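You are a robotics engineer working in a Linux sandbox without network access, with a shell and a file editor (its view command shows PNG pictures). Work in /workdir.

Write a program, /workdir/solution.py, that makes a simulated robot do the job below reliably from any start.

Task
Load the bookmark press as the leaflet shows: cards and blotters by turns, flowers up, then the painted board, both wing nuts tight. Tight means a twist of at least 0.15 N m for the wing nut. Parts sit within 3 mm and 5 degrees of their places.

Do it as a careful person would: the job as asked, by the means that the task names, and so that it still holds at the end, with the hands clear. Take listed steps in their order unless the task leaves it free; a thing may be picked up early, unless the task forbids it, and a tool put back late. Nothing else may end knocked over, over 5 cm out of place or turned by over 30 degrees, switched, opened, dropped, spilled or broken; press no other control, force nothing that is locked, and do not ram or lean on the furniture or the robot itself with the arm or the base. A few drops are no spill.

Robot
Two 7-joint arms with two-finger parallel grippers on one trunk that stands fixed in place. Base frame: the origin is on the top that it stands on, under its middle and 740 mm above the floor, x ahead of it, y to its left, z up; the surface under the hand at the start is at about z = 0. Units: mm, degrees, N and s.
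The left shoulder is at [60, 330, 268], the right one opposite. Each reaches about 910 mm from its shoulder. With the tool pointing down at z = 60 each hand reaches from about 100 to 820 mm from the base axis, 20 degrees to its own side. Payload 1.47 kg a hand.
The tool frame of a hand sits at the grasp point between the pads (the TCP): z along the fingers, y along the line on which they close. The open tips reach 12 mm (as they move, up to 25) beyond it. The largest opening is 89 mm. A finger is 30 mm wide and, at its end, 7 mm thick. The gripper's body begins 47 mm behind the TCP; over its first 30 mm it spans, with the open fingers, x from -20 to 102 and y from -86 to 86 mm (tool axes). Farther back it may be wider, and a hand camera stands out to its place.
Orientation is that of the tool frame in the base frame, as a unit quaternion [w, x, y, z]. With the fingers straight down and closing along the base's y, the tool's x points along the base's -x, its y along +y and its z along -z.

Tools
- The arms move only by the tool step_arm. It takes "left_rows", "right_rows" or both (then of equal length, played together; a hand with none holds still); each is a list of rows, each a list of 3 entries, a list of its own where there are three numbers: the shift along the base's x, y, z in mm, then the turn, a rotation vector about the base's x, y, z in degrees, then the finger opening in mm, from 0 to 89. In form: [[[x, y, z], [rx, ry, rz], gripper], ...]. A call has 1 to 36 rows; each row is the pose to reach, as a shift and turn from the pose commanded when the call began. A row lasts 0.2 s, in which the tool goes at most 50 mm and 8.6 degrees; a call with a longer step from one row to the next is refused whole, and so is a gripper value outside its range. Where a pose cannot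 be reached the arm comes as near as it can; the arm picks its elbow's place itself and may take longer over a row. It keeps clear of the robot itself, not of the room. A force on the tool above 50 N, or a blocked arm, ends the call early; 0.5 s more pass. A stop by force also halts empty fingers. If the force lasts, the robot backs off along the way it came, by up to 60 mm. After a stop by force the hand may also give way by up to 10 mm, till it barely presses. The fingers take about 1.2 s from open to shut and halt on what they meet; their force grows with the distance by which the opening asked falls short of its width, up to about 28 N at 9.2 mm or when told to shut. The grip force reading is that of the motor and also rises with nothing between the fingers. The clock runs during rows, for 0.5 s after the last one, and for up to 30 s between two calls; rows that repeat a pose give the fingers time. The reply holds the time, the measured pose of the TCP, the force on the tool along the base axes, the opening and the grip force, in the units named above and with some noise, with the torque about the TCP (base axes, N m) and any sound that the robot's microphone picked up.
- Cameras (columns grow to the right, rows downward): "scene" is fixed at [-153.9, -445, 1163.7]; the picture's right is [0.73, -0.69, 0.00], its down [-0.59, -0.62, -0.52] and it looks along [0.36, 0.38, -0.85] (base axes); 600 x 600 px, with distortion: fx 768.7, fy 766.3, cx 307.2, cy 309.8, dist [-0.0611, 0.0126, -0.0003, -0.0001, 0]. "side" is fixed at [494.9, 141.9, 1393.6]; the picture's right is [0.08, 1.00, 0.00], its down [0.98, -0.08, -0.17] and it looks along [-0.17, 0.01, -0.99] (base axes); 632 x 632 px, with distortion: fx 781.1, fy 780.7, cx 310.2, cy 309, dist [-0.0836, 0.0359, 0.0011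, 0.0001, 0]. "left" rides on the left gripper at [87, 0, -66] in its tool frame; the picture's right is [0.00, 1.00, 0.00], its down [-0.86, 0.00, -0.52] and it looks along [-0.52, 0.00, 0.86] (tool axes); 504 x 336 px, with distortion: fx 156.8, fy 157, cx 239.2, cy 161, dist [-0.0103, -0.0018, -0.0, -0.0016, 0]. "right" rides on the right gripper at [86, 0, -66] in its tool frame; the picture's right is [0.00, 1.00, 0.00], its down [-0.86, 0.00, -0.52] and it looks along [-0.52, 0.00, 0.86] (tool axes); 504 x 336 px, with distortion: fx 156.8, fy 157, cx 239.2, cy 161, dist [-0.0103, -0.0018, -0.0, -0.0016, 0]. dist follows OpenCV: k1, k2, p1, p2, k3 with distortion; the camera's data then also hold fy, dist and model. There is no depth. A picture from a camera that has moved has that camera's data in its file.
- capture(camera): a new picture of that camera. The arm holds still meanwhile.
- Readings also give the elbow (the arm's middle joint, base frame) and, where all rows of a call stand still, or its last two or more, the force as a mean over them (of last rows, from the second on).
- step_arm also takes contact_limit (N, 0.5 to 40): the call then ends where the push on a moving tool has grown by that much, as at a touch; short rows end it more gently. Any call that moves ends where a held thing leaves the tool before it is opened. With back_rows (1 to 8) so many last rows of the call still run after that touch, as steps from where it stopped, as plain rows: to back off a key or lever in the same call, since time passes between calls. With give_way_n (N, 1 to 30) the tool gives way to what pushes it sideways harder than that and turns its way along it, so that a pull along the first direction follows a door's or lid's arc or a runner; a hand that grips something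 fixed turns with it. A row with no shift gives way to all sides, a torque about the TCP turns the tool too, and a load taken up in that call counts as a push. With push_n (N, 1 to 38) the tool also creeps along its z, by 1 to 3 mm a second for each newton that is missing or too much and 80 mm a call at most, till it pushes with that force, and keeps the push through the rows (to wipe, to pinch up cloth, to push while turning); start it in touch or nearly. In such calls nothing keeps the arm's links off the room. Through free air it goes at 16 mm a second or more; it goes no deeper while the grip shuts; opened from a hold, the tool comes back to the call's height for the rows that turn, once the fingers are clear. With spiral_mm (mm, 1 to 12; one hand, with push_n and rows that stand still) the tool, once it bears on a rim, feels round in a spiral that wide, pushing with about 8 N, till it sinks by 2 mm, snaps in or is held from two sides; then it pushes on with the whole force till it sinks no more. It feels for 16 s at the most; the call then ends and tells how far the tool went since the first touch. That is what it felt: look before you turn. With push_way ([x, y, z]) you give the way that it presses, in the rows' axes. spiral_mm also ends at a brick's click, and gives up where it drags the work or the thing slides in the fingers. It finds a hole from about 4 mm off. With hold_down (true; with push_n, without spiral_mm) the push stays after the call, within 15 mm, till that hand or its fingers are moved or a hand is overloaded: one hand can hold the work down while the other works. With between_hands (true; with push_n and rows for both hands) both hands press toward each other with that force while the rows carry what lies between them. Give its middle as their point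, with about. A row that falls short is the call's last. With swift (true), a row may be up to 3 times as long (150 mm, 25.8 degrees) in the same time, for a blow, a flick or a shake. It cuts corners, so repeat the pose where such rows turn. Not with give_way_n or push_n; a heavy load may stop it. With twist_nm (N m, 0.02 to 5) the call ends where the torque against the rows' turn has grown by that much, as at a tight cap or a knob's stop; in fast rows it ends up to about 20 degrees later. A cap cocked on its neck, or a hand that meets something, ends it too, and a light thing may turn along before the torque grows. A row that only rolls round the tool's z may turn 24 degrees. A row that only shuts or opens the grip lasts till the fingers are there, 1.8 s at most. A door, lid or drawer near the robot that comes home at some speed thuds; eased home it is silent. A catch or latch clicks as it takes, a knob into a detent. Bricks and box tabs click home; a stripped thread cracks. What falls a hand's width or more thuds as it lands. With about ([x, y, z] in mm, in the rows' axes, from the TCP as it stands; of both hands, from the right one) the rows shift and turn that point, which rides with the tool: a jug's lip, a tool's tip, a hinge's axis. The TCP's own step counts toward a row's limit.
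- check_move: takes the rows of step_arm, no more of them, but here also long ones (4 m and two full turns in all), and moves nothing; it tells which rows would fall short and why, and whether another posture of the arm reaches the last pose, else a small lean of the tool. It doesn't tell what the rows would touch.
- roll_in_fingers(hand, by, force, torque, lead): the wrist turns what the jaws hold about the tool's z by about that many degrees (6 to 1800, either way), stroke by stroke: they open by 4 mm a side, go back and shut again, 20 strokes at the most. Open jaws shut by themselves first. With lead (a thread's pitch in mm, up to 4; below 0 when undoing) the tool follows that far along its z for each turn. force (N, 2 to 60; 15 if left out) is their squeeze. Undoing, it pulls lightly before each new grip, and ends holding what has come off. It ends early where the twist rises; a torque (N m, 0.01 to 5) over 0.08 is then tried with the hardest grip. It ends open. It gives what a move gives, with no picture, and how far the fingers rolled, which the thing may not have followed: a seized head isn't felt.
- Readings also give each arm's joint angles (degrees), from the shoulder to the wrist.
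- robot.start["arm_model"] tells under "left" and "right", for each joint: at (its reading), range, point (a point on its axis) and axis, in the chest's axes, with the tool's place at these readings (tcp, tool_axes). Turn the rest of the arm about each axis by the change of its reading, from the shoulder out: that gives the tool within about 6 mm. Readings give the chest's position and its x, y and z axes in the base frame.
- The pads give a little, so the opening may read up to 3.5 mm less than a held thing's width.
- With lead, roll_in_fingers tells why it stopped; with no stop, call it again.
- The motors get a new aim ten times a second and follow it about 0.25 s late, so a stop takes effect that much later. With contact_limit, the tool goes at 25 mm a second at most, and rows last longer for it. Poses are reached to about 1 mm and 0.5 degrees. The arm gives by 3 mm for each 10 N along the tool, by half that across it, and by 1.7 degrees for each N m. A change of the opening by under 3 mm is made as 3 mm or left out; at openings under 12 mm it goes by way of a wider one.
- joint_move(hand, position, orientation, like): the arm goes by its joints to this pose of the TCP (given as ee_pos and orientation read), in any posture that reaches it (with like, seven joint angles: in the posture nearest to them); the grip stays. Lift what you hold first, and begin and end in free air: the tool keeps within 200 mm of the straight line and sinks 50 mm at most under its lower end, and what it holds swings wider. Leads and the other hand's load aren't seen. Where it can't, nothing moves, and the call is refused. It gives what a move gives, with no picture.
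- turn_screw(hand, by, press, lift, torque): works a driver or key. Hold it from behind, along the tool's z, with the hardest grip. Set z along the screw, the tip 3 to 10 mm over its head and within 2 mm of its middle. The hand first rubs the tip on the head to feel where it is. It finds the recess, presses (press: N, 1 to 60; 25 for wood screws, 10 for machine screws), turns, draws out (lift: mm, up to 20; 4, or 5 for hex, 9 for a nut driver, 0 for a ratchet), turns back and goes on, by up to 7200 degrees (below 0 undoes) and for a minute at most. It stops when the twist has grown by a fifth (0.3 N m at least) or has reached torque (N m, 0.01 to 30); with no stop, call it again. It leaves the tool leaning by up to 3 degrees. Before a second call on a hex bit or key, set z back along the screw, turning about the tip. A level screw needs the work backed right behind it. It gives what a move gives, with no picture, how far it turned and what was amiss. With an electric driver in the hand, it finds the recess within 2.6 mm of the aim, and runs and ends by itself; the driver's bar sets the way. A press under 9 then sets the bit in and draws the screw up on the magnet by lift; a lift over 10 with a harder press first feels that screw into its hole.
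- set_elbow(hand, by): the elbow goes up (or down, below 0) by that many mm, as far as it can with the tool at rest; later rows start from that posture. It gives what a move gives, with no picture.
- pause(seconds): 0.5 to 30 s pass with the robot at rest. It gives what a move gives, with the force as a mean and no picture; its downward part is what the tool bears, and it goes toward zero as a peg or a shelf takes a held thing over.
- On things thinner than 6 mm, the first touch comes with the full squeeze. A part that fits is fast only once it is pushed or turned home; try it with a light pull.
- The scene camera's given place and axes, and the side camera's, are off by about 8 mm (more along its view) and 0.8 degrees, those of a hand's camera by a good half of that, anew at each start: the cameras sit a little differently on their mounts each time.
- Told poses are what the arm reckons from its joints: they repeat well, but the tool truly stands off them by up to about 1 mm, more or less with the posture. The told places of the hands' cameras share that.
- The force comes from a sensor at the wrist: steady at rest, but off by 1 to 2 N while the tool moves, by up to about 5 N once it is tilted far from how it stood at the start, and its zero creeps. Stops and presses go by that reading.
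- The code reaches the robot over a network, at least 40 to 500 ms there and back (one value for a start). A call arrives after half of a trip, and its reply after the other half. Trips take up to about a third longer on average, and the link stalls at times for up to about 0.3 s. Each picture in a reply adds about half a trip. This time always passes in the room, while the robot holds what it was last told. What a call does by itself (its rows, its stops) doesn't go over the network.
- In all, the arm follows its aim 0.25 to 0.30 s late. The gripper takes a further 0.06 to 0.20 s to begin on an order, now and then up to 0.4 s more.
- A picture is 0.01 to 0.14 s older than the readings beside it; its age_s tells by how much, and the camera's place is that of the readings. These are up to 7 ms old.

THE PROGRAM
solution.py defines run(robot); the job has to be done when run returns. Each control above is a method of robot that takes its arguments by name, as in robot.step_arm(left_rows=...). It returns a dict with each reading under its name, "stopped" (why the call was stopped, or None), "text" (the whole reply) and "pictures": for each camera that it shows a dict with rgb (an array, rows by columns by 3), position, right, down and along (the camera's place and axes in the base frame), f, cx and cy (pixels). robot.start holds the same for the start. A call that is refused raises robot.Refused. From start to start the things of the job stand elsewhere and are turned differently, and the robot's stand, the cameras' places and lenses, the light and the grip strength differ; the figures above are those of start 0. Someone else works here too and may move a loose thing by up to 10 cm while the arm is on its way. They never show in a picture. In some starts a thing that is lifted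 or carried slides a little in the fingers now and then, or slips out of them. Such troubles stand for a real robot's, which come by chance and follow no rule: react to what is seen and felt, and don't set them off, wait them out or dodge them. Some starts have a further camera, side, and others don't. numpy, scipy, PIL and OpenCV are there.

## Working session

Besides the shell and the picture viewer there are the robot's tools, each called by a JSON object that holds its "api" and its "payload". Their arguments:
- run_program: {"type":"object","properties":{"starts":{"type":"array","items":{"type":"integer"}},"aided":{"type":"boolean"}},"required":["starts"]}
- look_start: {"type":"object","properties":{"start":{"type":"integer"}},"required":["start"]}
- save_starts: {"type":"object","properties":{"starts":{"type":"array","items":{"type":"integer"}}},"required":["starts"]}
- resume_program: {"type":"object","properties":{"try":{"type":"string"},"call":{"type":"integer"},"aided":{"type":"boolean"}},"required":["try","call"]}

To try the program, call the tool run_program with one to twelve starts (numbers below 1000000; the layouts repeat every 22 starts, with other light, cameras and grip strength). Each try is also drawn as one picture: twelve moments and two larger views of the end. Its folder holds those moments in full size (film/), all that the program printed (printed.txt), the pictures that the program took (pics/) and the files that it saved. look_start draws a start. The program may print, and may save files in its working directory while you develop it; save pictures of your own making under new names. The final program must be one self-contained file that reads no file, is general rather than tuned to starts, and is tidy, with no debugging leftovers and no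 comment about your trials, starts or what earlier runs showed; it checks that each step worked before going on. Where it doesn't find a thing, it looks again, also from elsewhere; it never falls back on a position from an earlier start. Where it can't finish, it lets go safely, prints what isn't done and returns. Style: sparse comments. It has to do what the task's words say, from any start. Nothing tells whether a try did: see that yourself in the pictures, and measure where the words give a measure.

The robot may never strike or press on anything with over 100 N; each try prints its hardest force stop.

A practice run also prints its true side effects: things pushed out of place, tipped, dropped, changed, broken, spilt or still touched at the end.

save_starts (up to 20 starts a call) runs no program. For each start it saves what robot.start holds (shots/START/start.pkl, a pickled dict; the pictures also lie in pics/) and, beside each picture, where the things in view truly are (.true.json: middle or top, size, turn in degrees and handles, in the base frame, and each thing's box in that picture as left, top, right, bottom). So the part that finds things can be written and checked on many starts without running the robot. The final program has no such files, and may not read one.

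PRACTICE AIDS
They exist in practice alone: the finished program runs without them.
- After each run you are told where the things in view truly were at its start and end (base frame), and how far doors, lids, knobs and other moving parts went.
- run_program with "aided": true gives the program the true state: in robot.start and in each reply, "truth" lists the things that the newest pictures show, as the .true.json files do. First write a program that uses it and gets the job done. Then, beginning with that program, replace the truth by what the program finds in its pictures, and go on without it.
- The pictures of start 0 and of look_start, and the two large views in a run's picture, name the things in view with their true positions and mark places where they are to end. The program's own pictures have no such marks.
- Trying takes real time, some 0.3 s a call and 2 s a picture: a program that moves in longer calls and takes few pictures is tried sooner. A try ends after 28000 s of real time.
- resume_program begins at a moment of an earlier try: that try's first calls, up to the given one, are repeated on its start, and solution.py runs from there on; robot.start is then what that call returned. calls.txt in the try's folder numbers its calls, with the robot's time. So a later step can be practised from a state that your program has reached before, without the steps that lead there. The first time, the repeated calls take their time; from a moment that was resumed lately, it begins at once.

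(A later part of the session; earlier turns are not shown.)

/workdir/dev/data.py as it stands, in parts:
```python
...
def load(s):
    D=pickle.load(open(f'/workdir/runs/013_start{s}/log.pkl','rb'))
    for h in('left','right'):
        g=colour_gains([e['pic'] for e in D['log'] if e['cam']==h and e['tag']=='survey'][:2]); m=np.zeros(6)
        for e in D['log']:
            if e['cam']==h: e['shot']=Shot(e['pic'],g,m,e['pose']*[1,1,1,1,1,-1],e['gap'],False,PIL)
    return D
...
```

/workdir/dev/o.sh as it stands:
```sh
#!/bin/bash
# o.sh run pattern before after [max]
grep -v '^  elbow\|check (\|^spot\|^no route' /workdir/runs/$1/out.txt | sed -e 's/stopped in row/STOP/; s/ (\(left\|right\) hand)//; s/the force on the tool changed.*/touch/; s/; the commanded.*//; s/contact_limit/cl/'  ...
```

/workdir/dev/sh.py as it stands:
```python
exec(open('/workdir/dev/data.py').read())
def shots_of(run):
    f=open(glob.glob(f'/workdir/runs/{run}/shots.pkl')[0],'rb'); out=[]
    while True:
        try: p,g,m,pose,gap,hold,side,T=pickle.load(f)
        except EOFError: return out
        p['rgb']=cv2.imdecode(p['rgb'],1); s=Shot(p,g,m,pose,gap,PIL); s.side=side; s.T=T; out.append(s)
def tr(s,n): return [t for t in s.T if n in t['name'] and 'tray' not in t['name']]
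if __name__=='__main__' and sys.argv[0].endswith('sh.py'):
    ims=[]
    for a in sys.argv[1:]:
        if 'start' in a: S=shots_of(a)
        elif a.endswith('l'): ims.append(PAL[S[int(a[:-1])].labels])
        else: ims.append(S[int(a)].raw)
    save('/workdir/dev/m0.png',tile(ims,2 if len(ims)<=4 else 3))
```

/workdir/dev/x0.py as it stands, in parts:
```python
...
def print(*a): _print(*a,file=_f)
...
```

View /workdir/runs/022_start2/film.png

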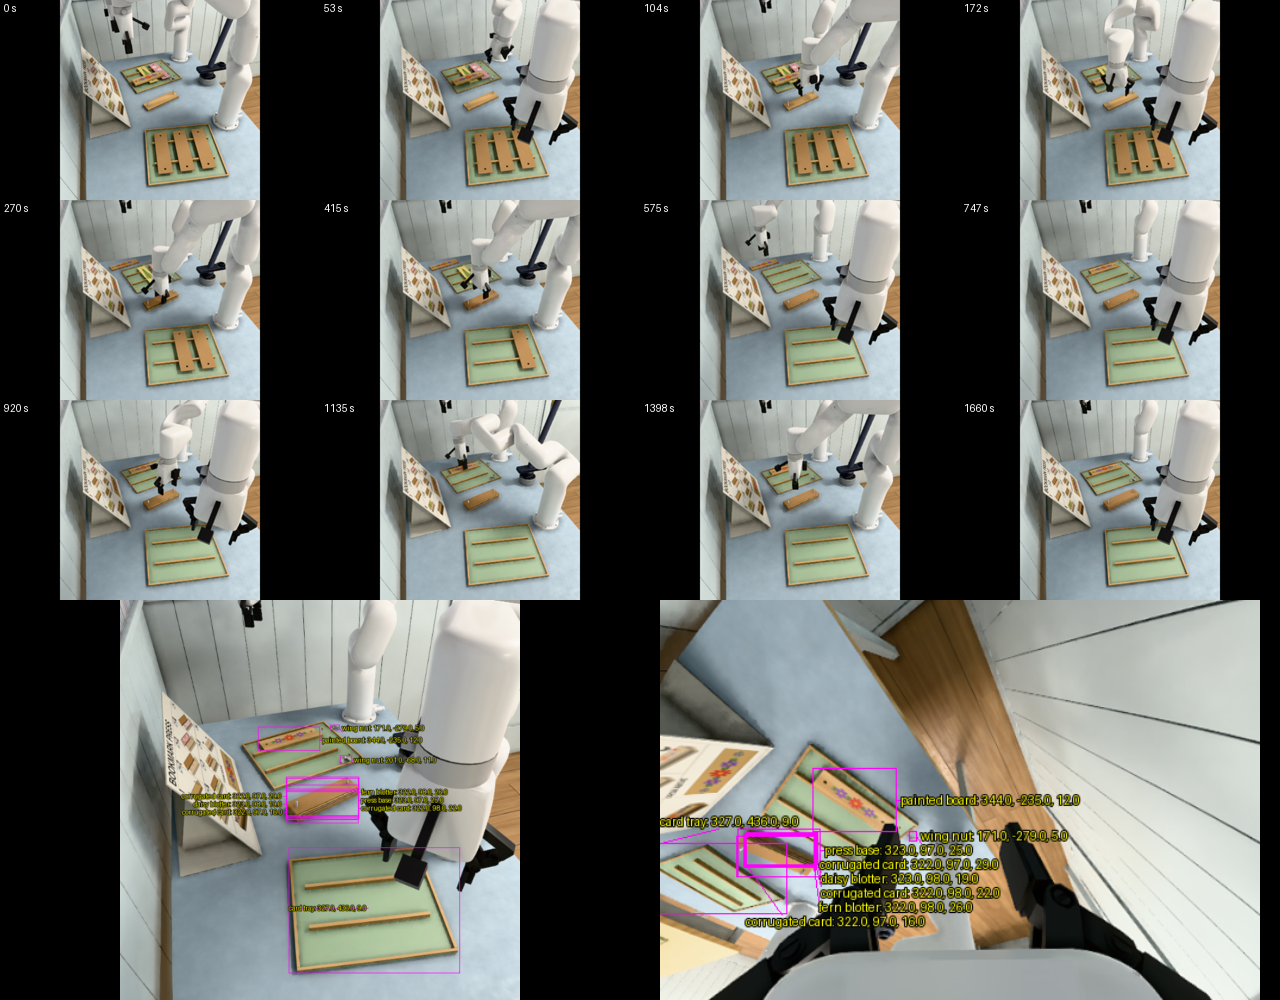

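```bash
cd /workdir && python dev/sh.py 022_start2 98 99 100 102; grep -n "^sheet\|TROUBLE" runs/022_start2/out.txt | tail -40 | cut -c1-160; python - <<'E'
import json,glob
for f in sorted(glob.glob('shots/2/**/*.true.json',recursive=True))[:1]:
    for t in json.load(open(f)) if isinstance(json.load(open(f)),list) else json.load(open(f))['things']: print({k:v for k,v in t.items() if k!='box'})
E
```

```text
519:TROUBLE the right hand did not arrive (stopped in row 9 (right hand): the held thing left the tool; the commanded pose is now the measured one)
611:sheet [ 343.33 -254.48 17.95 14.63 -0.7 4.59] ('T', [343.0, -255.0, 12.0], -165.0, 0)
639:sheet [ 346.09 -253.58 18.71 13.09 -1.54 12.5 ] ('T', [346.0, -254.0, 12.0], -166.0, 0)
661:sheet [ 346.14 -253.44 18.85 13.08 -1.54 12.59] ('T', [346.0, -254.0, 12.0], -166.0, 0)
683:sheet [ 346.01 -253.24 18.89 12.94 -1.6 12.91] ('T', [346.0, -254.0, 12.0], -166.0, 0)
705:sheet [ 345.92 -253.42 18.59 13.02 -1.53 12.87] ('T', [346.0, -254.0, 12.0], -166.0, 0)
711:TROUBLE the board does not lie still
800:sheet [ 345.91 -253.14 18.27 13.08 -1.34 13.22] ('T', [346.0, -254.0, 12.0], -166.0, 0)
822:sheet [ 346.01 -253.25 18.67 12.97 -1.59 13.01] ('T', [346.0, -254.0, 12.0], -166.0, 0)
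844:sheet [ 345.94 -253.12 18.46 13.02 -1.53 12.67] ('T', [346.0, -254.0, 12.0], -166.0, 0)
866:sheet [ 345.96 -253.42 18.59 12.95 -1.5 13.07] ('T', [346.0, -254.0, 12.0], -166.0, 0)
872:TROUBLE the board does not lie still
967:sheet [ 345.77 -252.93 18.59 -167.1 1.48 -12.87] ('T', [346.0, -254.0, 12.0], -166.0, 0)
989:sheet [ 346.1 -253.32 18.84 -167.02 1.55 -12.67] ('T', [346.0, -254.0, 12.0], -166.0, 0)
1011:sheet [ 345.99 -253.2 18.49 -166.95 1.44 -12.65] ('T', [346.0, -254.0, 12.0], -166.0, 0)
1033:sheet [ 345.95 -253.25 18.59 -166.89 1.46 -12.61] ('T', [346.0, -254.0, 12.0], -166.0, 0)
1039:TROUBLE the board does not lie still
1140:sheet [ 345.87 -253.39 18.38 13.2 -1.13 14.16] ('T', [346.0, -254.0, 12.0], -166.0, 0)
1162:sheet [ 345.82 -253.32 18.64 13.09 -1.25 14.44] ('T', [346.0, -254.0, 12.0], -166.0, 0)
1190:sheet [ 345.68 -252.89 19.07 13. -1.42 13.89] ('T', [346.0, -253.0, 12.0], -166.0, 0)
1212:sheet [ 345.64 -253.01 19.02 12.87 -1.3 14.43] ('T', [346.0, -253.0, 12.0], -166.0, 0)
1240:sheet [ 346.12 -252.72 18.64 12.89 -1.26 14.4 ] ('T', [347.0, -253.0, 12.0], -166.0, 0)
1269:sheet [ 344.22 -245.3 18.67 13.21 -1.15 14.31] ('T', [345.0, -245.0, 12.0], -166.0, 0)
1280:TROUBLE the board does not stay in the fingers
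1367:sheet [ 343.4 -241.37 18.16 -166.9 1.35 -13.36] ('T', [344.0, -242.0, 12.0], -166.0, 0)
1389:sheet [ 343.66 -241.45 18.63 -166.81 1.51 -12.45] ('T', [344.0, -242.0, 12.0], -166.0, 0)
1411:sheet [ 343.59 -241.36 18.5 -166.88 1.47 -12.54] ('T', [344.0, -242.0, 12.0], -166.0, 0)
1433:sheet [ 343.64 -241.38 18.38 -166.77 1.35 -12.54] ('T', [344.0, -242.0, 12.0], -166.0, 0)
1439:TROUBLE the board does not lie still
1526:sheet [ 343.04 -240.33 19.91 12.7 -1.62 11.46] ('T', [344.0, -242.0, 12.0], -166.0, 0)
1553:sheet [ 343.22 -236.49 18.22 12.06 -1.06 14.45] ('T', [344.0, -237.0, 12.0], -167.0, 0)
1575:sheet [ 342.85 -236.31 18.94 11.73 -1.47 14.17] ('T', [344.0, -237.0, 12.0], -167.0, 0)
1603:sheet [ 343.22 -235.99 18.72 11.96 -1.1 14.32] ('T', [344.0, -236.0, 12.0], -167.0, 0)
1630:sheet [ 343.2 -234.46 18.39 11.98 -1.06 14.44] ('T', [344.0, -235.0, 12.0], -167.0, 0)
1641:TROUBLE the board does not stay in the fingers
1734:sheet [ 342.9 -233.23 20.3 -168.55 2.68 -10.51] ('T', [344.0, -235.0, 12.0], -167.0, 0)
1756:sheet [ 343.58 -234.65 18.49 -168.2 1.5 -12.26] ('T', [344.0, -235.0, 12.0], -167.0, 0)
1778:sheet [ 343.28 -234.44 18.66 -168.3 1.54 -12.34] ('T', [344.0, -235.0, 12.0], -167.0, 0)
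1800:sheet [ 343.44 -234.49 18.42 -168.21 1.44 -12.44] ('T', [344.0, -235.0, 12.0], -167.0, 0)
1806:TROUBLE the board does not lie still
{'name': 'press base', 'centre': [324.0, 97.0, 25.0], 'size': [200.0, 56.0, 51.0], 'yaw': 17.0, 'tilt': 0, 'foot_top_z': [0.0, 51.0]}
{'name': 'corrugated card', 'centre': [242.0, 450.0, 20.0], 'size': [200.0, 56.0, 4.0], 'yaw': -100.0, 'tilt': 0, 'foot_top_z': [18.0, 22.0]}
{'name': 'daisy blotter', 'centre': [259.0, -184.0, 19.0], 'size': [200.0, 56.0, 2.0], 'yaw': -77.0, 'tilt': 0, 'foot_top_z': [18.0, 21.0]}
{'name': 'corrugated card', 'centre': [327.0, 436.0, 20.0], 'size': [200.0, 56.0, 4.0], 'yaw': -100.0, 'tilt': 0, 'foot_top_z': [18.0, 22.0]}
{'name': 'fern blotter', 'centre': [343.0, -167.0, 19.0], 'size': [200.0, 56.0, 2.0], 'yaw': -76.0, 'tilt': 0, 'foot_top_z': [18.0, 21.0]}
{'name': 'corrugated card', 'centre': [412.0, 422.0, 20.0], 'size': [200.0, 56.0, 4.0], 'yaw': -100.0, 'tilt': 0, 'foot_top_z': [18.0, 22.0]}
{'name': 'painted board', 'centre': [348.0, -111.0, 26.0], 'size': [200.0, 56.0, 12.0], 'yaw': -165.0, 'tilt': 0, 'foot_top_z': [20.0, 33.0]}
{'name': 'wing nut', 'centre': [199.0, -84.0, 11.0], 'size': [36.0, 14.0, 19.0], 'yaw': -169.0, 'tilt': 113, 'foot_top_z': [1.0, 21.0]}
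{'name': 'wing nut', 'centre': [170.0, -273.0, 9.0], 'size': [36.0, 14.0, 19.0], 'yaw': -15.0, 'tilt': 92, 'foot_top_z': [-5.0, 23.0]}
{'name': 'bookmark press leaflet', 'centre': [623.0, 36.0, 133.0], 'size': [420.0, 193.0, 265.0], 'yaw': -87.0, 'tilt': 0, 'foot_top_z': [0.0, 265.0]}
{'name': 'blotter tray', 'centre': [319.0, -172.0, 9.0], 'size': [270.0, 310.0, 18.0], 'yaw': -77.0, 'tilt': 0, 'foot_top_z': [0.0, 18.0]}
```

View /workdir/dev/m0.png

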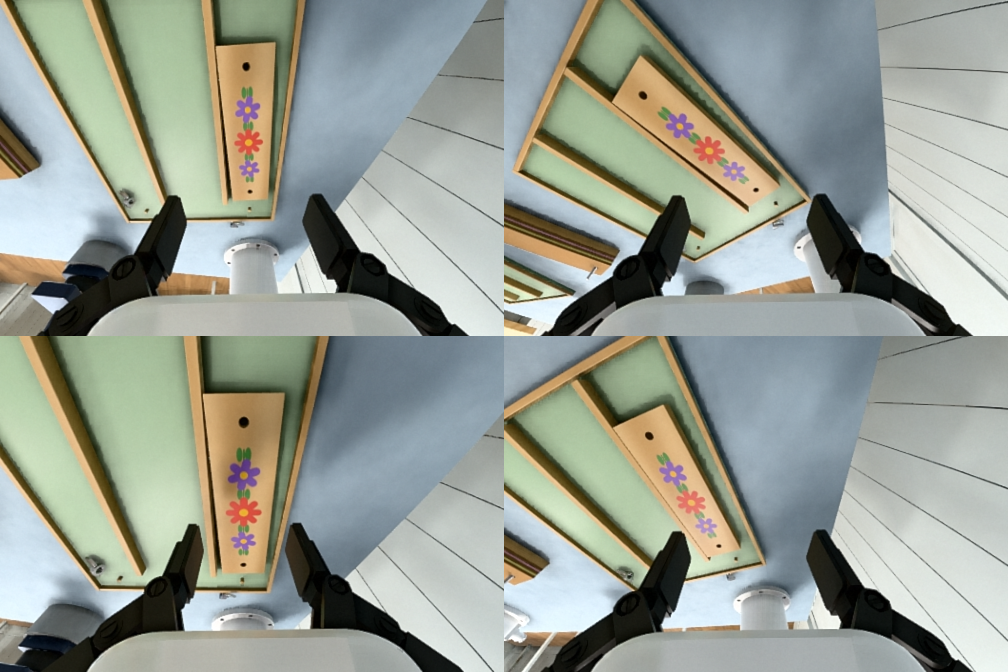

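```bash
cd /workdir && dev/o.sh 022_start7 'STEP the second' 0 130 | grep -v "^fit\|^bolts\|raised\|joints" | cut -c1-180
```

```text
STEP the second wing nut real 1877
  l 1328.5 [ 371.5 125.9 105.6 -158.44 0.18 0.27] 88.5 [0.5, -1.0, 0.2] 0.01   
  l 1330.9 [ 405.1 -120.5 74.8 179.66 -0.23 0.12] 88.5 [0.7, -1.1, 0.3] 0.02    #169
  l 1332.9 [ 392.4 -78. 75.1 -159.96 0.13 -0.09] 88.5 [0.6, -1.0, 0.3] 0.01    #170
  l 1335.0 [ 464.3 -167.6 74.7 -160.08 0.04 -0.23] 88.5 [0.4, -0.9, 0.1] 0.02    #171
nut left [ 492. -102. 7.] [ 493.56 -102.5 0. 79.69 0. 0. ] [ 493.56 -102.5 9. ] 0.35 ('T', [494.0, -104.0, 10.0], 80.0, 0)
  l 1341.8 [ 330.5 599. 329.1 -135.33 0.26 -0.02] 88.5 [0.7, -1.3, 0.8] 0.02   
  r 1347.8 [276.4 89.6 129.3 -99.98 0.01 0.16] 88.8 [-0.2, 0.0, -0.3] -0.01    #172
  r 1352.1 [275.3 130.2 109.8 139.87 -0.03 0.25] 88.8 [-0.1, -0.2, -0.1] -0.01    #173
  r 1356.2 [ 277.7 127.5 109.8 -109.95 -0. 0. ] 88.8 [-0.2, -0.1, -0.2] -0.01   
  r 1360.6 [278.7 123.8 110.2 -0. -0.11 0.11] 88.8 [-0.2, 0.1, 0.0] 0.0   
press right 6 [292.02 145. 41. 168.77 0. 0. ]  ('T', [292.0, 144.0, 25.0], -12.0, 0)
  r 1366.1 [ 542.5 -158.1 75.2 -40.13 0.07 -0.15] 88.8 [0.1, 0.2, -0.2] 0.0    #175
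  r 1369.6 [ 503.8 -196.1 75.4 -120.25 0.01 -0.26] 88.8 [-0.3, 0.2, -0.1] -0.02    #176
  r 1371.6 [ 432. -123.5 75.1 -120.16 0.02 -0.26] 88.8 [-0.6, 0.0, 0.1] -0.01    #177
nut right [ 493.56 -102.5 0. ] [ 494.5 -103.62 0. 79.21 0. 0. ] [ 494.5 -103.62 9. ] 0.26 ('T', [494.0, -104.0, 10.0], 80.0, 0)
  r 1375.0 [ 344.5 -45.2 330.7 -134.97 -0.04 0.11] 88.8 [0.1, 0.2, 0.0] -0.02   
unwind right [ 19. -16.2 22.4 115.4 6.1 79.7 -5.6]
  r 1377.2 [ 345. -44.8 329.9 -134.87 -0.19 0.17] 88.8 [0.0, 0.0, 0.1] -0.03   
unwind right [ 43.4 -14.6 1.5 115.4 0.2 79.4 -0.3]
  r 1378.2 [ 345. -44.7 330. -134.87 -0.19 0.17] 88.8 [-0.3, 0.0, -0.1] -0.02   
unwind right [ 43.4 -14.6 1.5 115.4 0.2 79.4 -0.3]
TROUBLE the right hand finds no way there
  r 1381.9 [ 385.1 -514.2 329.5 149.73 -0.08 0.14] 88.8 [0.1, -0.1, -0.4] -0.02   
  r 1386.9 [ 336.1 -482.9 222.6 101.53 26.36 0.12] 88.8 [-0.4, 0.0, 0.0] 0.0   
  r 1390.1 [ 318.7 -225.3 237.5 85.83 20.7 -0.27] 88.8 [-0.3, 0.1, -0.1] -0.01   
  r 1393.8 [311.4 2.1 242.6 103.54 24.25 0. ] 88.8 [-0.3, 0.1, -0.2] -0.01    #180
  r 1395.7 [185.6 -26. 161.2 104.86 25.06 -0.19] 88.8 [-0.5, 0.4, -0.2] -0.02    #181
  r 1400.0 [ 385.3 -513.8 330.4 149.98 -0.08 0.14] 88.8 [0.0, 0.0, -0.3] -0.02   
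  l 1404.8 [ 334.5 477.8 248.1 -105.32 25.14 -0. ] 88.5 [0.5, -1.3, 0.0] 0.06   
  l 1408.2 [352.1 248.2 228.6 -90.88 24.67 0.14] 88.5 [-0.1, -1.7, 0.0] 0.01   
  l 1411.7 [ 314.7 19.7 230.4 -101.12 20.85 -0.31] 88.5 [0.1, -1.9, 0.0] 0.04    #184
  l 1413.4 [ 192.6 12.8 180.3 -107.1 23.63 -0.34] 88.5 [0.3, -1.4, 0.2] 0.05    #185
room (-396.0, 776.0) -650.0 472.0 168.0 0.67331994
  l 1419.6 [ 277.4 84.3 130.4 -100.14 -0.18 -0.15] 88.5 [0.5, -1.4, 0.4] 0.02    #186
  l 1423.0 [292.1 120.2 119.9 169.79 -0.1 0.12] 88.5 [1.1, -1.4, 0.2] 0.02   
  l 1426.1 [307.8 155.6 110.3 79.7 -0.03 -0.32] 88.5 [0.6, -1.4, 0.6] 0.02    #187
press left 6 [291.9 144.41 41. 168.58 0. 0. ]  ('T', [292.0, 144.0, 25.0], -12.0, 0)
survey True {}
  l 1430.3 [345.2 44.6 330.5 135.08 0.11 -0.04] 88.5 [0.5, -1.2, 0.1] 0.01   
unwind left [ 40.4 -14.8 4. 115.4 1. 79.2 -0.8]
  l 1431.4 [345.2 44.8 330.2 134.87 0.11 -0.04] 88.5 [0.6, -1.1, 0.0] 0.02   
unwind left [ 40.5 -14.8 3.9 115.6 1. 79.2 -1. ]
  l 1432.5 [345.2 44.8 330.2 134.87 0.11 -0.04] 88.5 [0.6, -1.2, 0.0] 0.01   
unwind left [ 40.5 -14.8 3.9 115.5 1. 79.2 -1. ]
TROUBLE the left hand finds no way there
  l 1436.7 [ 330.3 599.2 329.7 -135.23 -0.06 -0.15] 88.5 [0.7, -0.9, 0.3] 0.01   
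  l 1441.6 [307.9 500.3 247.8 -84.8 26.76 -0.18] 88.5 [1.2, -1.8, -0.2] 0.08   
  l 1444.9 [336.3 255.9 249.7 -90.4 22.67 0.09] 88.5 [0.7, -1.3, -0.1] 0.05   
  l 1449.2 [333.3 4.7 243.7 -98.25 19.43 -0.09] 88.5 [1.0, -1.3, 0.1] 0.08    #190
  l 1450.9 [195.9 49.3 177.3 -99.9 21.2 0.05] 88.5 [0.7, -1.5, 0.0] 0.07    #191
  l 1455.4 [ 330.2 598.8 330.4 -135.23 0.26 -0.02] 88.5 [0.3, -1.0, 0.5] 0.01   
  r 1461.0 [ 350.5 -486.4 224.5 94.69 21.64 -0.51] 88.8 [-0.5, 0.0, 0.2] -0.01   
  r 1464.9 [ 361.3 -253.2 241. 105.7 22.8 0.1] 88.8 [-0.3, 0.0, -0.2] -0.02   
  r 1468.3 [314.4 3.5 227.4 104.57 24.44 0.08] 88.8 [-0.2, -0.3, -0.3] -0.03    #194
  r 1470.8 [175.4 -47.7 160.2 104.38 20.09 0.16] 88.8 [-0.3, -0.1, 0.0] -0.01    #195
room (-396.0, 776.0) -650.0 472.0 168.0 0.6767076
  r 1478.8 [ 385.1 -515.3 330.1 149.98 -0.17 -0.19] 88.8 [-0.3, -0.3, 0.0] -0.01   
  l 1484.3 [ 276.1 83.6 129.7 -100.3 0.43 0.21] 88.5 [0.8, -1.4, 0.2] 0.01   
  l 1489.4 [291.7 119.1 120.2 169.9 0.02 0.23] 88.5 [0.8, -0.9, 0.9] 0.01   
  l 1492.5 [307.2 154.4 110.2 80.02 0.31 -0.19] 88.5 [0.6, -1.0, 0.6] 0.01    #197
press left 6 [292.08 144.53 41. 168.56 0. 0. ]  ('T', [292.0, 144.0, 25.0], -12.0, 0)
survey True {}
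  l 1496.8 [344.9 44.6 330.6 135.18 0.06 -0.15] 88.5 [1.2, -1.5, 0.3] 0.02   
unwind left [ 41.3 -14.8 3.3 115.5 0.7 79.2 -0.4]
  l 1498.0 [344.7 44.5 329.8 135.08 0.06 -0.15] 88.5 [0.8, -1.4, 0.1] 0.01   
unwind left [ 41.4 -14.9 3.3 115.7 0.7 79. -0.4]
  l 1499.1 [344.7 44.5 329.7 135.08 0.06 -0.15] 88.5 [0.7, -1.3, 0.1] 0.01   
unwind left [ 41.4 -14.9 3.3 115.7 0.7 79. -0.4]
TROUBLE the left hand finds no way there
  l 1502.5 [ 329.5 600.8 330.5 -134.87 -0.11 -0.04] 88.5 [0.8, -0.8, 0.5] 0.01   
  l 1506.6 [317.7 459.5 236.8 -83.09 24.78 0.11] 88.5 [0.2, -1.2, 0.1] 0.02   
  l 1510.5 [ 364.6 249.5 241.5 -105.63 21.39 0.03] 88.5 [0.5, -1.3, -0.2] 0.05   
  l 1513.9 [ 319. 21.4 240.1 -106.21 21.16 0.03] 88.5 [0.5, -1.6, -0.4] 0.06    #200
  l 1516.4 [ 191.8 43. 174.5 -105.14 20.7 -0.12] 88.5 [0.6, -1.5, 0.2] 0.06    #201
  l 1520.1 [ 330.8 599.3 330.2 -134.82 -0.26 0.02] 88.5 [0.8, -0.3, 0.5] 0.01   
  r 1525.8 [ 307.2 -457.9 227.4 99.62 17.97 0.04] 88.8 [0.1, 0.0, 0.0] -0.02   
  r 1529.6 [ 338.7 -259.9 230. 93.37 22.27 -0.08] 88.8 [-0.2, -0.1, -0.1] -0.01   
  r 1533.1 [333.1 -12.7 241.7 97.72 21.42 -0.19] 88.8 [-0.3, 0.2, 0.0] 0.0    #204
  r 1535.6 [196.9 -52.9 154.8 96.08 24.94 0.1 ] 88.8 [-0.1, 0.1, -0.2] -0.03    #205
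room (-396.0, 776.0) -650.0 472.0 168.0 0.6400757
  r 1544.5 [ 384.6 -514.5 329.8 149.98 0.19 -0.17] 88.8 [0.0, 0.2, -0.4] -0.01   
  l 1549.9 [276.3 84.6 129.5 -99.82 0.73 0.02] 88.5 [1.1, -1.4, 0.1] 0.0   
  l 1555.9 [292.6 121.2 120. 166.67 0.14 0.21] 88.5 [0.7, -1.2, 0.0] 0.01   
  l 1558.9 [306.5 156. 110. 80.1 -0.01 -0.16] 88.5 [0.3, -1.1, 0.2] 0.01    #207
press left 6 [291.91 144.46 41. 168.56 0. 0. ]  ('T', [292.0, 144.0, 25.0], -12.0, 0)
survey True {}
  l 1563.3 [344.3 45.3 329.9 134.97 -0.21 0.09] 88.5 [0.3, -0.7, -0.1] 0.01   
unwind left [ 40.6 -14.8 3.8 115.5 1.1 79.5 -1. ]
  l 1564.5 [345.2 45.3 329.8 134.87 -0.21 0.09] 88.5 [0.1, -0.7, -0.1] 0.01   
unwind left [ 40.6 -14.6 3.7 115.4 1.1 79.4 -1.1]
  l 1565.6 [345.2 45.2 330. 134.87 -0.21 0.09] 88.5 [0.1, -0.8, 0.1] 0.01   
unwind left [ 40.6 -14.7 3.7 115.4 1.1 79.4 -1.1]
TROUBLE the left hand finds no way there
  l 1569.7 [ 330.5 599.5 329.8 -135.08 0.09 -0.21] 88.5 [0.4, -1.1, 0.1] 0.01   
```

```bash
cd /workdir && dev/o.sh 022_start7 'STEP the first' 0 175 | grep -v "^fit\|^bolts\|raised\|joints\|^room\|^press" | grep -v " 88\.[0-9] \[" | cut -c1-180
```

```text
STEP the first wing nut real 858
nut right [140. 144. 7.] [144.05 156.24 8.61 295.17 0. 113. ] [136.55 152.71 5.09] 0.52 ('T', [137.0, 151.0, 5.0], -65.0, 113)
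grasp left [134.46 151.73 29.47 25.17 -25. 0. ] 45 0.13 False
  l 702.4 [134.6 151.8 70. 25.3 -24.98 0.07] 44.5 [0.7, -0.2, 0.2] 0.05   
  l 703.4 [134.7 151.8 51.9 25.3 -25.14 0.16] 44.5 [0.7, -0.4, 0.2] 0.06   
  l 705.4 [134.6 151.7 33.2 25.3 -25.14 0.16] 44.5 [0.4, -0.5, 0.2] 0.06 {'cl': 3}  
  l 707.2 [134.4 151.7 28.6 25.3 -25.14 0.16] 44.5 [0.5, -0.5, 0.4] 0.06 {'cl': 3}  
  l 708.9 [134.4 151.8 28.6 25.3 -24.98 0.07] 36.1 [0.3, -0.6, 0.7] 0.06   
  l 710.1 [134.7 151.2 58.4 25.32 -24.96 -0.05] 36.1 [0.6, -0.8, 0.4] 0.08   
  l 714.2 [ 503.7 -180.8 51.8 14.92 -24.83 0.13] 36.1 [0.5, -0.3, 0.6] 0.03   
  l 716.0 [ 503.3 -180.4 34.3 14.87 -24.71 0.27] 36.1 [0.3, -0.7, 0.3] 0.07 {'cl': 3}  
  l 717.9 [ 503.2 -180.5 29.5 14.9 -24.7 0.15] 36.1 [0.3, -0.3, 1.2] 0.06 {'cl': 3}  
  l 719.1 [ 503.1 -180.4 29.2 14.9 -24.7 0.15] 47.9 [0.4, -0.5, 0.5] 0.05   
  l 720.1 [ 503. -180.7 59.2 14.9 -24.7 0.15] 47.9 [0.4, -0.1, 0.1] 0.03   
nut left [ 505. -180. 0.] [ 514.32 -177.35 6.85 285.73 -2.93 96.09] [ 505.71 -179.83 5.9 ] 0.7 ('T', [506.0, -180.0, 6.0], -75.0, 101)
grasp left [ 488.72 -184.64 25.1 -164.27 65. 0. ] 45 0.18 True
  l 740.7 [ 488.6 -185. 65.1 -163.98 65.24 0.29] 44.5 [0.5, -0.8, -0.2] 0.14   
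  l 741.7 [ 489.1 -184.4 46.9 -164.33 64.84 0.01] 44.5 [0.8, -0.8, 0.3] 0.15   
  l 743.7 [ 489.1 -184.2 28.6 -164.47 64.86 -0.22] 44.5 [0.9, -0.7, 0.0] 0.14 {'cl': 3}  
  l 745.3 [ 489. -184.5 26.6 -164.38 64.69 -0.04] 44.5 [0.6, -1.0, 0.5] 0.17 {'cl': 3} STOP 5: touch
  l 746.1 [ 488.9 -184.6 28.2 -164.47 64.86 -0.22] 44.5 [1.1, -0.4, -0.3] 0.11   
  l 747.6 [ 488.9 -184.7 28.7 -164.33 64.84 0.01] 36.1 [0.9, -0.5, 0.0] 0.11   
  l 748.8 [ 488.9 -184. 57.7 -164.52 64.7 -0.26] 36.1 [0.1, -0.9, -0.4] 0.13   
  l 754.1 [ 350. -182.6 104.7 115.73 0.19 -0.12] 36.1 [0.5, -0.1, 0.5] 0.02   
  l 759.3 [ 484.9 -180.1 50.7 -0.09 -28.96 -0.09] 36.1 [0.1, -0.4, -0.2] 0.05   
  l 762.2 [ 484.4 -180.3 34.5 -0.25 -28.82 0.07] 36.1 [0.6, -0.7, 0.1] 0.07 {'cl': 3}  
  l 764.2 [ 484.6 -180.2 29.7 -0.22 -28.82 -0.06] 36.1 [0.5, -0.2, -0.1] 0.03 {'cl': 3}  
  l 765.2 [ 484.6 -180.2 29.6 -0.22 -28.82 -0.06] 47.9 [0.5, -0.3, 0.2] 0.04   
  l 766.2 [ 484.3 -179.6 59. -0.09 -28.82 -0.09] 47.9 [0.6, -0.3, 0.2] 0.04   
nut left [ 505. -180. 0.] [ 506.75 -180.96 0. 90.4 0. 0. ] [ 506.75 -180.96 9. ] 0.28 ('T', [507.0, -181.0, 10.0], 90.0, 0)
  l 784.7 [ 506. -180.9 58.8 -179.43 -0. 0.11] 50.1 [0.7, -0.4, 0.7] 0.03   
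  l 787.5 [ 506.5 -180.7 30.1 -179.43 -0. 0.11] 50.1 [0.2, -0.5, 0.8] 0.03 {'cl': 3}  
  l 788.7 [ 506.5 -180.7 30.1 -179.43 -0. 0.11] 26.0 [0.3, -0.4, 1.0] 0.02   
TROUBLE the nut does not stand between the fingers
  l 789.9 [ 506.5 -180.7 30. -179.43 -0. 0.11] 45.9 [0.2, -0.5, 0.9] 0.02   
  l 791.0 [ 506.2 -180.6 60.1 -179.43 -0. 0.11] 45.9 [0.4, -0.5, 0.0] 0.02   
  l 795.0 [ 342.6 106. 188.3 -163.09 -0.21 -0.15] 45.9 [0.6, -0.6, 0.8] 0.03   
  l 798.0 [ 329.6 599.7 330.1 -134.97 0.21 0.09] 45.9 [0.3, -0.3, 0.9] 0.03   
survey True {}
nut right [150. -92. 7.] [159.39 -92.9 14.61 287.37 0. 113. ] [151.48 -95.37 11.09] 0.68 ('T', [152.0, -96.0, 11.0], -74.0, 113)
grasp right [151.52 -96.25 31.22 2.37 -0. 0. ] 45 0.57 False
  r 902.8 [151.6 -96.8 71.1 2.18 0.23 0. ] 44.5 [-0.1, -0.2, -0.1] 0.0   
  r 903.9 [151.4 -96.7 53.2 2.18 0.23 0. ] 44.5 [-0.1, -0.1, 0.1] 0.0   
  r 905.7 [151.3 -97.4 35.1 2.18 0.23 -0.11] 44.5 [0.0, 0.0, -0.2] 0.01 {'cl': 3}  
  r 907.8 [151.4 -96.9 30. 2.18 0.23 0. ] 44.5 [-0.1, -0.5, 0.4] 0.0 {'cl': 3} STOP 6: touch
  r 908.7 [151.3 -97. 31.4 2.18 0.23 0. ] 44.5 [-0.1, -0.2, -0.1] 0.01   
  r 909.9 [151.2 -97.1 31.5 2.18 0.23 0. ] 36.4 [-0.3, -0.5, 0.6] 0.01   
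  r 911.1 [151.1 -97.6 61.7 2.18 0.23 0. ] 36.4 [0.0, 0.0, -0.2] 0.01   
  r 916.2 [ 333.3 -177.9 105.3 -144.72 -0.07 -0.14] 36.4 [-0.3, -0.3, -0.3] 0.01   
  r 921.0 [ 505.9 -254.6 46.7 75.37 -0.18 -0.14] 36.4 [-0.4, -0.1, -0.1] 0.0   
  r 922.8 [ 505.8 -255.1 30.6 75.37 -0.18 -0.14] 36.4 [0.0, -0.2, -0.4] 0.01 {'cl': 3}  
  r 924.8 [ 505.5 -255.3 26.8 75.37 -0.18 -0.14] 36.4 [-0.1, -0.2, 0.3] 0.0 {'cl': 3} STOP 6: touch
  r 925.6 [ 505.5 -255.3 26.8 75.37 -0.18 -0.14] 36.4 [0.0, -0.2, 0.4] 0.0   
  r 926.9 [ 505.5 -255.3 26.7 75.37 -0.18 -0.14] 48.4 [0.0, -0.1, 0.2] -0.01   
  r 927.9 [ 505.1 -254.6 57. 75.37 -0.18 -0.14] 48.4 [0.0, -0.1, -0.5] 0.01   
nut right [ 505. -255. 0.] [ 505.45 -245.21 8.61 360.32 0. 113. ] [ 505.5 -253.49 5.09] 0.48 ('T', [504.0, -254.0, 6.0], 1.0, 101)
grasp right [ 505.6 -271.15 25.11 -89.68 65. 0. ] 45 0.13 True
  r 948.4 [ 505.4 -271.4 65.3 -89.66 64.89 -0.07] 44.5 [0.2, -0.1, -0.1] 0.08   
  r 949.4 [ 505.5 -271. 47.4 -89.5 64.93 0.03] 44.5 [0.2, -0.2, 0.0] 0.09   
  r 951.4 [ 505.5 -271. 29.2 -89.66 64.89 -0.07] 44.5 [0.0, 0.0, 0.1] 0.06 {'cl': 3}  
  r 953.3 [ 505.4 -270.9 23.8 -89.5 64.93 0.03] 44.5 [0.0, -0.2, 1.4] 0.1 {'cl': 3}  
  r 954.5 [ 505.5 -271.2 24.2 -89.52 65. 0.31] 36.1 [0.3, -0.7, 1.5] 0.1   
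  r 955.8 [ 505.2 -270.9 53.7 -89.78 64.89 0.04] 36.1 [0.3, 0.0, -0.3] 0.11   
  r 960.0 [ 475.5 -278.8 51.1 -90.14 -29.15 0.2 ] 36.1 [0.0, 0.0, -0.1] -0.01   
  r 961.8 [ 475.2 -278.7 35.2 -90.32 -29. 0.25] 36.1 [-0.3, 0.2, -0.2] 0.01 {'cl': 3}  
  r 963.7 [ 475.2 -278.8 29.6 -90.14 -29. 0.2 ] 36.1 [-0.2, 0.0, -0.4] 0.0 {'cl': 3}  
  r 964.9 [ 475.1 -278.9 29.6 -90.14 -29. 0.2 ] 47.9 [0.1, 0.1, 0.0] -0.03   
  r 965.9 [ 474.8 -278.7 58.9 -90.18 -28.98 0.05] 47.9 [-0.1, -0.1, -0.3] -0.01   
nut right [ 475. -300. 0.] [ 474.22 -296.32 0. 0.19 0. 0. ] [ 474.22 -296.32 9. ] 0.24 ('T', [474.0, -297.0, 10.0], -1.0, 0)
  r 982.3 [ 474.6 -296.3 59. 90.32 -0.08 0.08] 49.6 [-0.1, -0.2, 0.1] 0.0   
  r 984.6 [ 474.7 -296.3 30.7 90.32 -0.08 0.08] 49.6 [0.1, -0.3, 0.0] 0.01 {'cl': 3}  
  r 985.8 [ 474.8 -296.4 30.8 90.32 -0.08 0.08] 36.1 [0.2, 0.0, 0.1] 0.01   
  r 987.1 [ 474.7 -296.4 30.8 90.32 -0.08 0.08] 49.6 [0.0, -0.1, 0.0] -0.01   
  r 990.2 [ 474.8 -296.3 34.4 -179.66 0.11 0. ] 49.6 [0.1, -0.1, 0.0] -0.01   
  r 992.1 [ 474.9 -296.4 35.4 -179.77 0.11 0.11] 3.1 [-0.3, -0.4, 2.6] -0.01   
taken [ 0.17 -0.07 -35.4 0. -0. 0. ] ('T', [474.0, -296.0, 10.0], 0.0, 0)
  r 993.3 [ 474.6 -296.1 64.3 -179.77 0.11 0. ] 2.8 [0.1, -0.1, -0.5] -0.01   
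  r 997.6 [391.4 42.9 107.6 -60.1 -0.1 0.06] 0.0 [-0.1, -0.1, 0.3] 0.0  STOP 18: the held thing left the tool
TROUBLE the right hand did not arrive (STOP 18: the held thing left the tool
  r 998.8 [391.4 42.9 107.6 -60.16 -0. 0. ] 0.0 [-0.2, -0.3, -0.3] 0.0   
  r 1000.5 [391.4 42.9 107.5 -60.16 -0. 0. ] 45.6 [0.2, -0.2, -0.1] 0.0   
  r 1001.5 [391.3 43. 137.1 -60.16 -0. 0. ] 45.6 [-0.1, -0.2, -0.3] -0.01   
  r 1006.4 [ 384.8 -515.2 329.9 149.98 0.05 -0.25] 45.6 [0.1, -0.2, -0.2] -0.01   
```

```bash
cd /workdir && dev/o.sh 022_start18 'STEP the first' 0 900 | grep "^nut\|^grasp\|TROUBLE\|held thing\|^taken\|STEP\|^pull\|^on bolt" | cut -c1-180 | head -60; echo; dev/o.sh 022_start15 'STEP the first' 0 900 | grep "^nut\|^grasp\|TROUBLE\|held thing\|^taken\|STEP\|^pull\|^on bolt\|unwind" | cut -c1-180 | head -40
```

```text
STEP the first wing nut real 805
nut left [538. 6. 7.] [531.69 -4.99 0. 87.23 0. 0. ] [531.69 -4.99 9. ] 0.17 ('T', [211.0, -443.0, 11.0], -77.0, 113)
nut right [ 520. -400. 7.] [ 516.94 -403.18 6.03 122.93 24.22 59. ] [ 522.38 -397.39 10.26] 0.23 ('T', [211.0, -443.0, 11.0], -77.0, 113)
grasp right [ 518.44 -401.09 34.74 62.93 30. -10. ] 41 1.8 True
nut right [ 522.38 -397.39 10.26] [ 534.09 -385.99 0. 90.97 0. 0. ] [ 534.09 -385.99 9. ] 0.2 ('T', [211.0, -443.0, 11.0], -77.0, 113)
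TROUBLE the nut is not where it should be
nut right [ 212. -448. 7.] [ 219.71 -440.4 14.61 282.28 0. 113. ] [ 211.61 -442.16 11.09] 0.8 ('T', [211.0, -443.0, 11.0], -77.0, 113)
grasp right [ 206.06 -443.37 35.47 -167.72 -25. 0. ] 45 0.13 False
nut right [ 565. -570. 0.] [ 568.83 -563.23 8.61 330.17 0. 113. ] [ 564.71 -570.42 5.09] 0.51 ('T', [564.0, -571.0, 5.0], -30.0, 113)
grasp right [ 555.92 -585.74 25.11 -119.83 65. 0. ] 45 0.13 True
nut right [ 565. -570. 0.] [ 561.71 -564.85 0. 29.52 0. 0. ] [ 561.71 -564.85 9. ] 0.3 ('T', [561.0, -565.0, 10.0], 30.0, 0)
taken [ -1.15 -0.78 -34.3 0. 0. -0. ] ('T', [560.0, -565.0, 10.0], 30.0, 0)
  r 887.8 [ 547. -542.3 104.9 47.9 0.09 -0.21] 0.0 [0.5, -0.4, -0.1] 0.0  STOP 4: the held thing left the tool
TROUBLE the right hand did not arrive (STOP 4: the held thing left the tool
nut right [ 222. -622. 7.] [ 225.5 -614.51 9.25 305.52 28.62 86.9 ] [ 218.32 -619.93 9.68] 0.41 ('T', [218.0, -620.0, 9.0], -57.0, 90)
grasp right [ 205.17 -628.11 38.67 -174.48 45. -10. ] 43 1.0 True
nut right [ 218.32 -619.93 9.68] [ 227.22 -624.06 8.25 303.99 27.36 82.39] [ 220.13 -629.5 9.31] 0.59 ('T', [220.0, -629.0, 9.0], -58.0, 90)
grasp right [ 208.73 -637.07 38.65 -176.01 45. -10. ] 43 2.1 True
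nut right [ 220.13 -629.5 9.31] [ 223.4 -629.1 8.61 310.65 0. 113. ] [ 217.12 -634.5 5.09] 0.64 ('T', [217.0, -634.0, 5.0], -49.0, 113)
grasp right [ 213.4 -654.27 25.49 -94.35 -0. 0. ] 40 0.78 False
nut right [ 217.12 -634.5 5.09] [ 216.83 -630.92 8.61 303.26 0. 113. ] [ 209.9 -635.47 5.09] 0.44 ('T', [210.0, -635.0, 5.0], -57.0, 113)
grasp right [ 199.37 -652.56 25.31 -116.74 -0. 0. ] 43 1.2 False
nut right [ 209.9 -635.47 5.09] [ 210.24 -633.39 8.61 289.4 0. 113. ] [ 202.43 -636.14 5.09] 0.43 ('T', [202.0, -636.0, 5.0], -71.0, 113)
grasp right [ 188.11 -650.21 25.31 49.4 -0. 0. ] 43 1.2 False
nut right [ 202.43 -636.14 5.09] [ 203.33 -634.18 8.61 270.93 0. 113. ] [ 195.05 -634.31 5.09] 0.68 ('T', [195.0, -635.0, 5.0], -89.0, 113)
grasp right [ 195.87 -634.3 25.8 90.93 -0. 0. ] 29 1.3 False
nut right [ 550. -525. 0.] [ 552.6 -516.93 8.61 345. 0. 113. ] [ 550.46 -524.93 5.09] 0.54 ('T', [550.0, -525.0, 5.0], -15.0, 113)
grasp right [ 546.41 -540.06 25.11 -105. 65. 0. ] 45 0.4 True
nut right [ 550. -525. 0.] [ 544.88 -526.42 0. 120.02 0. 0. ] [ 544.88 -526.42 9. ] 0.34 ('T', [545.0, -527.0, 10.0], 120.0, 0)
taken [ 0.67 0.34 -34.6 -0. 0. 0. ] ('T', [545.0, -527.0, 10.0], 120.0, 0)
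on bolt [-0.43 0.19 0.2 0.16 -0.16 -0. ] ('T', [349.0, -236.0, 58.0], -90.0, 0) ('T', [347.0, -154.0, 25.0], 92.0, 0)
pull 2.6999999999999997 ('T', [350.0, -237.0, 61.0], 90.0, 1) ('T', [348.0, -155.0, 28.0], 92.0, 1)
STEP the second wing nut real 1933
nut left [-38. 330. 7.] [-24.17 321.47 0. 98.25 0. 0. ] [-24.17 321.47 9. ] -0.05 ('T', [350.0, -237.0, 52.0], -120.0, 0)
nut right [ 576. -590. 7.] [ 574.87 -583.03 6.89 38.83 0.81 99.34] [ 580.42 -589.96 5.43] 0.54 ('T', [580.0, -590.0, 6.0], 40.0, 101)
grasp right [ 587.07 -598.24 28.39 128.83 15. 0. ] 45 0.05 False
nut right [ 565. -570. 0.] [ 567.6 -563.93 8.61 332.24 0. 113. ] [ 563.74 -571.26 5.09] 0.52 ('T', [564.0, -571.0, 5.0], -28.0, 113)
grasp right [ 555.51 -586.89 25.11 -117.76 65. 0. ] 45 0.13 True
  l 1533.4 [ 5.2 228.3 110.9 -71.18 18.11 0.2 ] 88.8 [-0.4, -0.5, -0.5] -0.02  STOP 1: the held thing left the tool
nut right [ 565. -570. 0.] [ 559.93 -579.87 8.61 328.69 0. 113. ] [ 555.63 -586.94 5.09] 0.37 ('T', [555.0, -587.0, 5.0], -32.0, 113)
grasp right [ 546.45 -602.03 25.11 -121.31 65. 0. ] 45 0.13 True
nut right [ 565. -570. 0.] [ 563.07 -566.53 0. 29.99 0. 0. ] [ 563.07 -566.53 9. ] 0.32 ('T', [563.0, -566.0, 10.0], 30.0, 0)
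taken [ -0.17 0. -34.3 0. 0. 0. ] ('T', [563.0, -567.0, 10.0], 30.0, 0)
  r 1640.1 [ 349.4 -550.2 105.3 39.88 0.11 0.04] 0.0 [-0.1, -0.3, 0.4] 0.01  STOP 8: the held thing left the tool
TROUBLE the right hand did not arrive (STOP 8: the held thing left the tool
nut left [-38. 330. 7.] [-23.74 321.31 0. 96.43 0. 0. ] [-23.74 321.31 9. ] -0.04 ('T', [350.0, -237.0, 52.0], -120.0, 0)
nut right [ 406. -570. 7.] [ 404.41 -566.57 6. 27.21 0. 0. ] [ 404.41 -566.57 15. ] 0.33 ('T', [404.0, -566.0, 16.0], 28.0, 0)
nut right [ 404.41 -566.57 6. ] [ 404.83 -566.33 6. 27.08 0. 0. ] [ 404.83 -566.33 15. ] 0.29 ('T', [404.0, -566.0, 16.0], 28.0, 0)
taken [ 0.3 0.11 -34.2 -0. 0. 0. ] ('T', [404.0, -566.0, 16.0], 27.0, 0)
  r 1821.4 [ 345.2 -216. 107.1 -86.76 0.07 0.25] 0.0 [0.2, -0.4, 0.6] 0.03  STOP 11: the held thing left the tool
TROUBLE the right hand did not arrive (STOP 11: the held thing left the tool
nut right [ 362. -308. 7.] [ 361.49 -306.39 0. 75.92 0. 0. ] [ 361.49 -306.39 9. ] 0.39 ('T', [361.0, -306.0, 10.0], 76.0, 0)
nut right [ 361.49 -306.39 0. ] [ 360.55 -306.27 0. 76.59 0. 0. ] [ 360.55 -306.27 9. ] 0.35 ('T', [361.0, -306.0, 10.0], 76.0, 0)
TROUBLE the right hand finds no way there
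nut right [ 362. -306. 7.] [ 361.48 -306.4 0. 76.1 0. 0. ] [ 361.48 -306.4 9. ] 0.39 ('T', [361.0, -306.0, 10.0], 76.0, 0)
nut right [ 361.48 -306.4 0. ] [ 361.06 -305.62 0. 75.97 0. 0. ] [ 361.06 -305.62 9. ] 0.37 ('T', [361.0, -306.0, 10.0], 76.0, 0)
TROUBLE the right hand finds no way there
nut right [ 362. -308. 7.] [ 361.37 -306.41 0. 76.35 0. 0. ] [ 361.37 -306.41 9. ] 0.4 ('T', [361.0, -306.0, 10.0], 76.0, 0)
nut right [ 361.37 -306.41 0. ] [ 360.83 -305.96 0. 75.94 0. 0. ] [ 360.83 -305.96 9. ] 0.41 ('T', [361.0, -306.0, 10.0], 76.0, 0)
TROUBLE the right hand finds no way there

STEP the first wing nut real 595
nut left [544. 42. 7.] [533.78 28.61 0. 89.07 0. 0. ] [533.78 28.61 9. ] 0.14 ('T', [153.0, -346.0, 5.0], 10.0, 113)
nut right [ 538. -370. 7.] [ 529.18 -372.76 12.26 123.23 23.49 63.51] [ 535.04 -367.01 15.94] 0.21 ('T', [363.0, -635.0, 5.0], 23.0, 113)
nut left [100. 390. 7.] [ 85.45 384.98 0. 155.45 0. 0. ] [ 85.45 384.98 9. ] 0.2 ('T', [153.0, -346.0, 5.0], 10.0, 113)
nut right [ 630. -220. 7.] [ 634.61 -238.48 0. 77. 0. 0. ] [ 634.61 -238.48 9. ] 0.03 ('T', [153.0, -346.0, 5.0], 10.0, 113)
nut right [ 158. -344. 7.] [ 151.79 -338.06 8.61 9.81 0. 113. ] [ 153.2 -346.22 5.09] 0.65 ('T', [153.0, -346.0, 5.0], 10.0, 113)
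grasp right [ 154.9 -352.57 33.57 174.81 -25. -10. ] 34 2.14 False
TROUBLE the right hand did not arrive (out of reach)
nut left [550. 38. 7.] [543.63 27.88 0. 88.46 0. 0. ] [543.63 27.88 9. ] 0.19 ('T', [153.0, -346.0, 5.0], 10.0, 113)
nut right [ 544. -366. 7.] [ 541.3 -372.38 5.68 122.08 19.17 53.37] [ 546.48 -367.05 10.76] 0.23 ('T', [363.0, -635.0, 5.0], 23.0, 113)
grasp right [ 541.02 -365.86 30.12 32.08 -0. -10. ] 45 0.69 True
nut right [ 546.48 -367.05 10.76] [ 545.48 -363.46 8.61 122.5 0. 113. ] [ 552.46 -359.01 5.09] 0.23 ('T', [363.0, -635.0, 5.0], 23.0, 113)
grasp right [ 545.72 -363.31 25.21 32.5 -0. 0. ] 45 0.13 False
nut right [ 552.46 -359.01 5.09] [ 551.67 -358.48 8.61 124.1 0. 113. ] [ 558.53 -353.84 5.09] 0.24 ('T', [363.0, -635.0, 5.0], 23.0, 113)
grasp right [ 551.91 -358.32 25.21 34.1 -0. 0. ] 45 0.13 False
nut right [ 558.53 -353.84 5.09] [ 558.69 -350.85 8.61 123.77 0. 113. ] [ 565.58 -346.25 5.09] 0.27 ('T', [363.0, -635.0, 5.0], 23.0, 113)
grasp right [ 558.93 -350.69 25.21 33.77 -0. 0. ] 45 0.13 False
nut right [ 565.58 -346.25 5.09] [ 564.53 -343.96 8.61 125.49 0. 113. ] [ 571.27 -339.15 5.09] 0.26 ('T', [363.0, -635.0, 5.0], 23.0, 113)
grasp right [ 563.41 -344.76 25.11 -144.51 65. 0. ] 45 0.13 False
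  r 812.8 [ 562.8 -344.7 57.9 -144.25 64.77 0.06] 20.9 [1.8, 0.1, -2.8] 0.09  STOP 3: the held thing left the tool
TROUBLE the right hand did not arrive (STOP 3: the held thing left the tool
unwind right [-36.6 -40.7 58.4 113.4 33.5 90.3 -30.1]
nut right [ 158. -342. 7.] [ 152.09 -337.96 8.61 9.15 0. 113. ] [ 153.41 -346.14 5.09] 0.64 ('T', [153.0, -346.0, 5.0], 10.0, 113)
grasp right [ 155.03 -352.51 33.57 174.15 -25. -10. ] 34 2.14 False
TROUBLE the right hand did not arrive (out of reach)
nut left [-38. 336. 7.] [-22.6 316.63 0. 149.36 0. 0. ] [-22.6 316.63 9. ] -0.05 ('T', [153.0, -346.0, 5.0], 10.0, 113)
nut right [ 148. -344. 7.] [ 151.77 -338.19 8.61 10.06 0. 113. ] [ 153.22 -346.35 5.09] 0.66 ('T', [153.0, -346.0, 5.0], 10.0, 113)
grasp right [ 154.94 -352.69 33.57 175.06 -25. -10. ] 34 2.14 False
TROUBLE the right hand did not arrive (out of reach)
TROUBLE the right hand did not arrive (STOP 2: the arm was blocked (arm near the robot's body)
unwind left [ 56.4 -15. -9.9 115.5 -2.6 79.3 2.5]
nut right [ 358. -630. 7.] [ 358.83 -626.97 8.61 24.07 0. 113. ] [ 362.21 -634.54 5.09] 0.37 ('T', [363.0, -635.0, 5.0], 23.0, 113)
grasp right [ 361.37 -632.65 27.9 114.07 -12. 0. ] 45 0.0 False
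unwind left [-32.8 -36.5 57.5 113.6 30.2 88.4 -27. ]
nut left [ 160. -120. 0.] [ 154.84 -124.92 8.61 136.3 0. 113. ] [ 160.57 -118.93 5.09] 0.7 ('T', [160.0, -120.0, 5.0], 136.0, 113)
grasp left [ 172.77 -106.16 25.11 46.3 65. 0. ] 45 0.13 True
nut left [220. -60. 0.] [213.63 -61.24 0. 105.74 0. 0. ] [213.63 -61.24 9. ] 0.46 ('T', [214.0, -62.0, 10.0], 107.0, 0)
taken [ 0.42 0.4 -34.3 -0. -0. 0. ] ('T', [214.0, -62.0, 10.0], 106.0, 0)
on bolt [-0.67 -0.12 -2.2 -0.2 -0.03 0.11] ('T', [317.0, -156.0, 58.0], -150.0, 0) ('T', [385.0, -110.0, 25.0], -146.0, 0)
pull 2.5 ('T', [319.0, -156.0, 61.0], 30.0, 1) ('T', [386.0, -110.0, 27.0], -146.0, 1)
```

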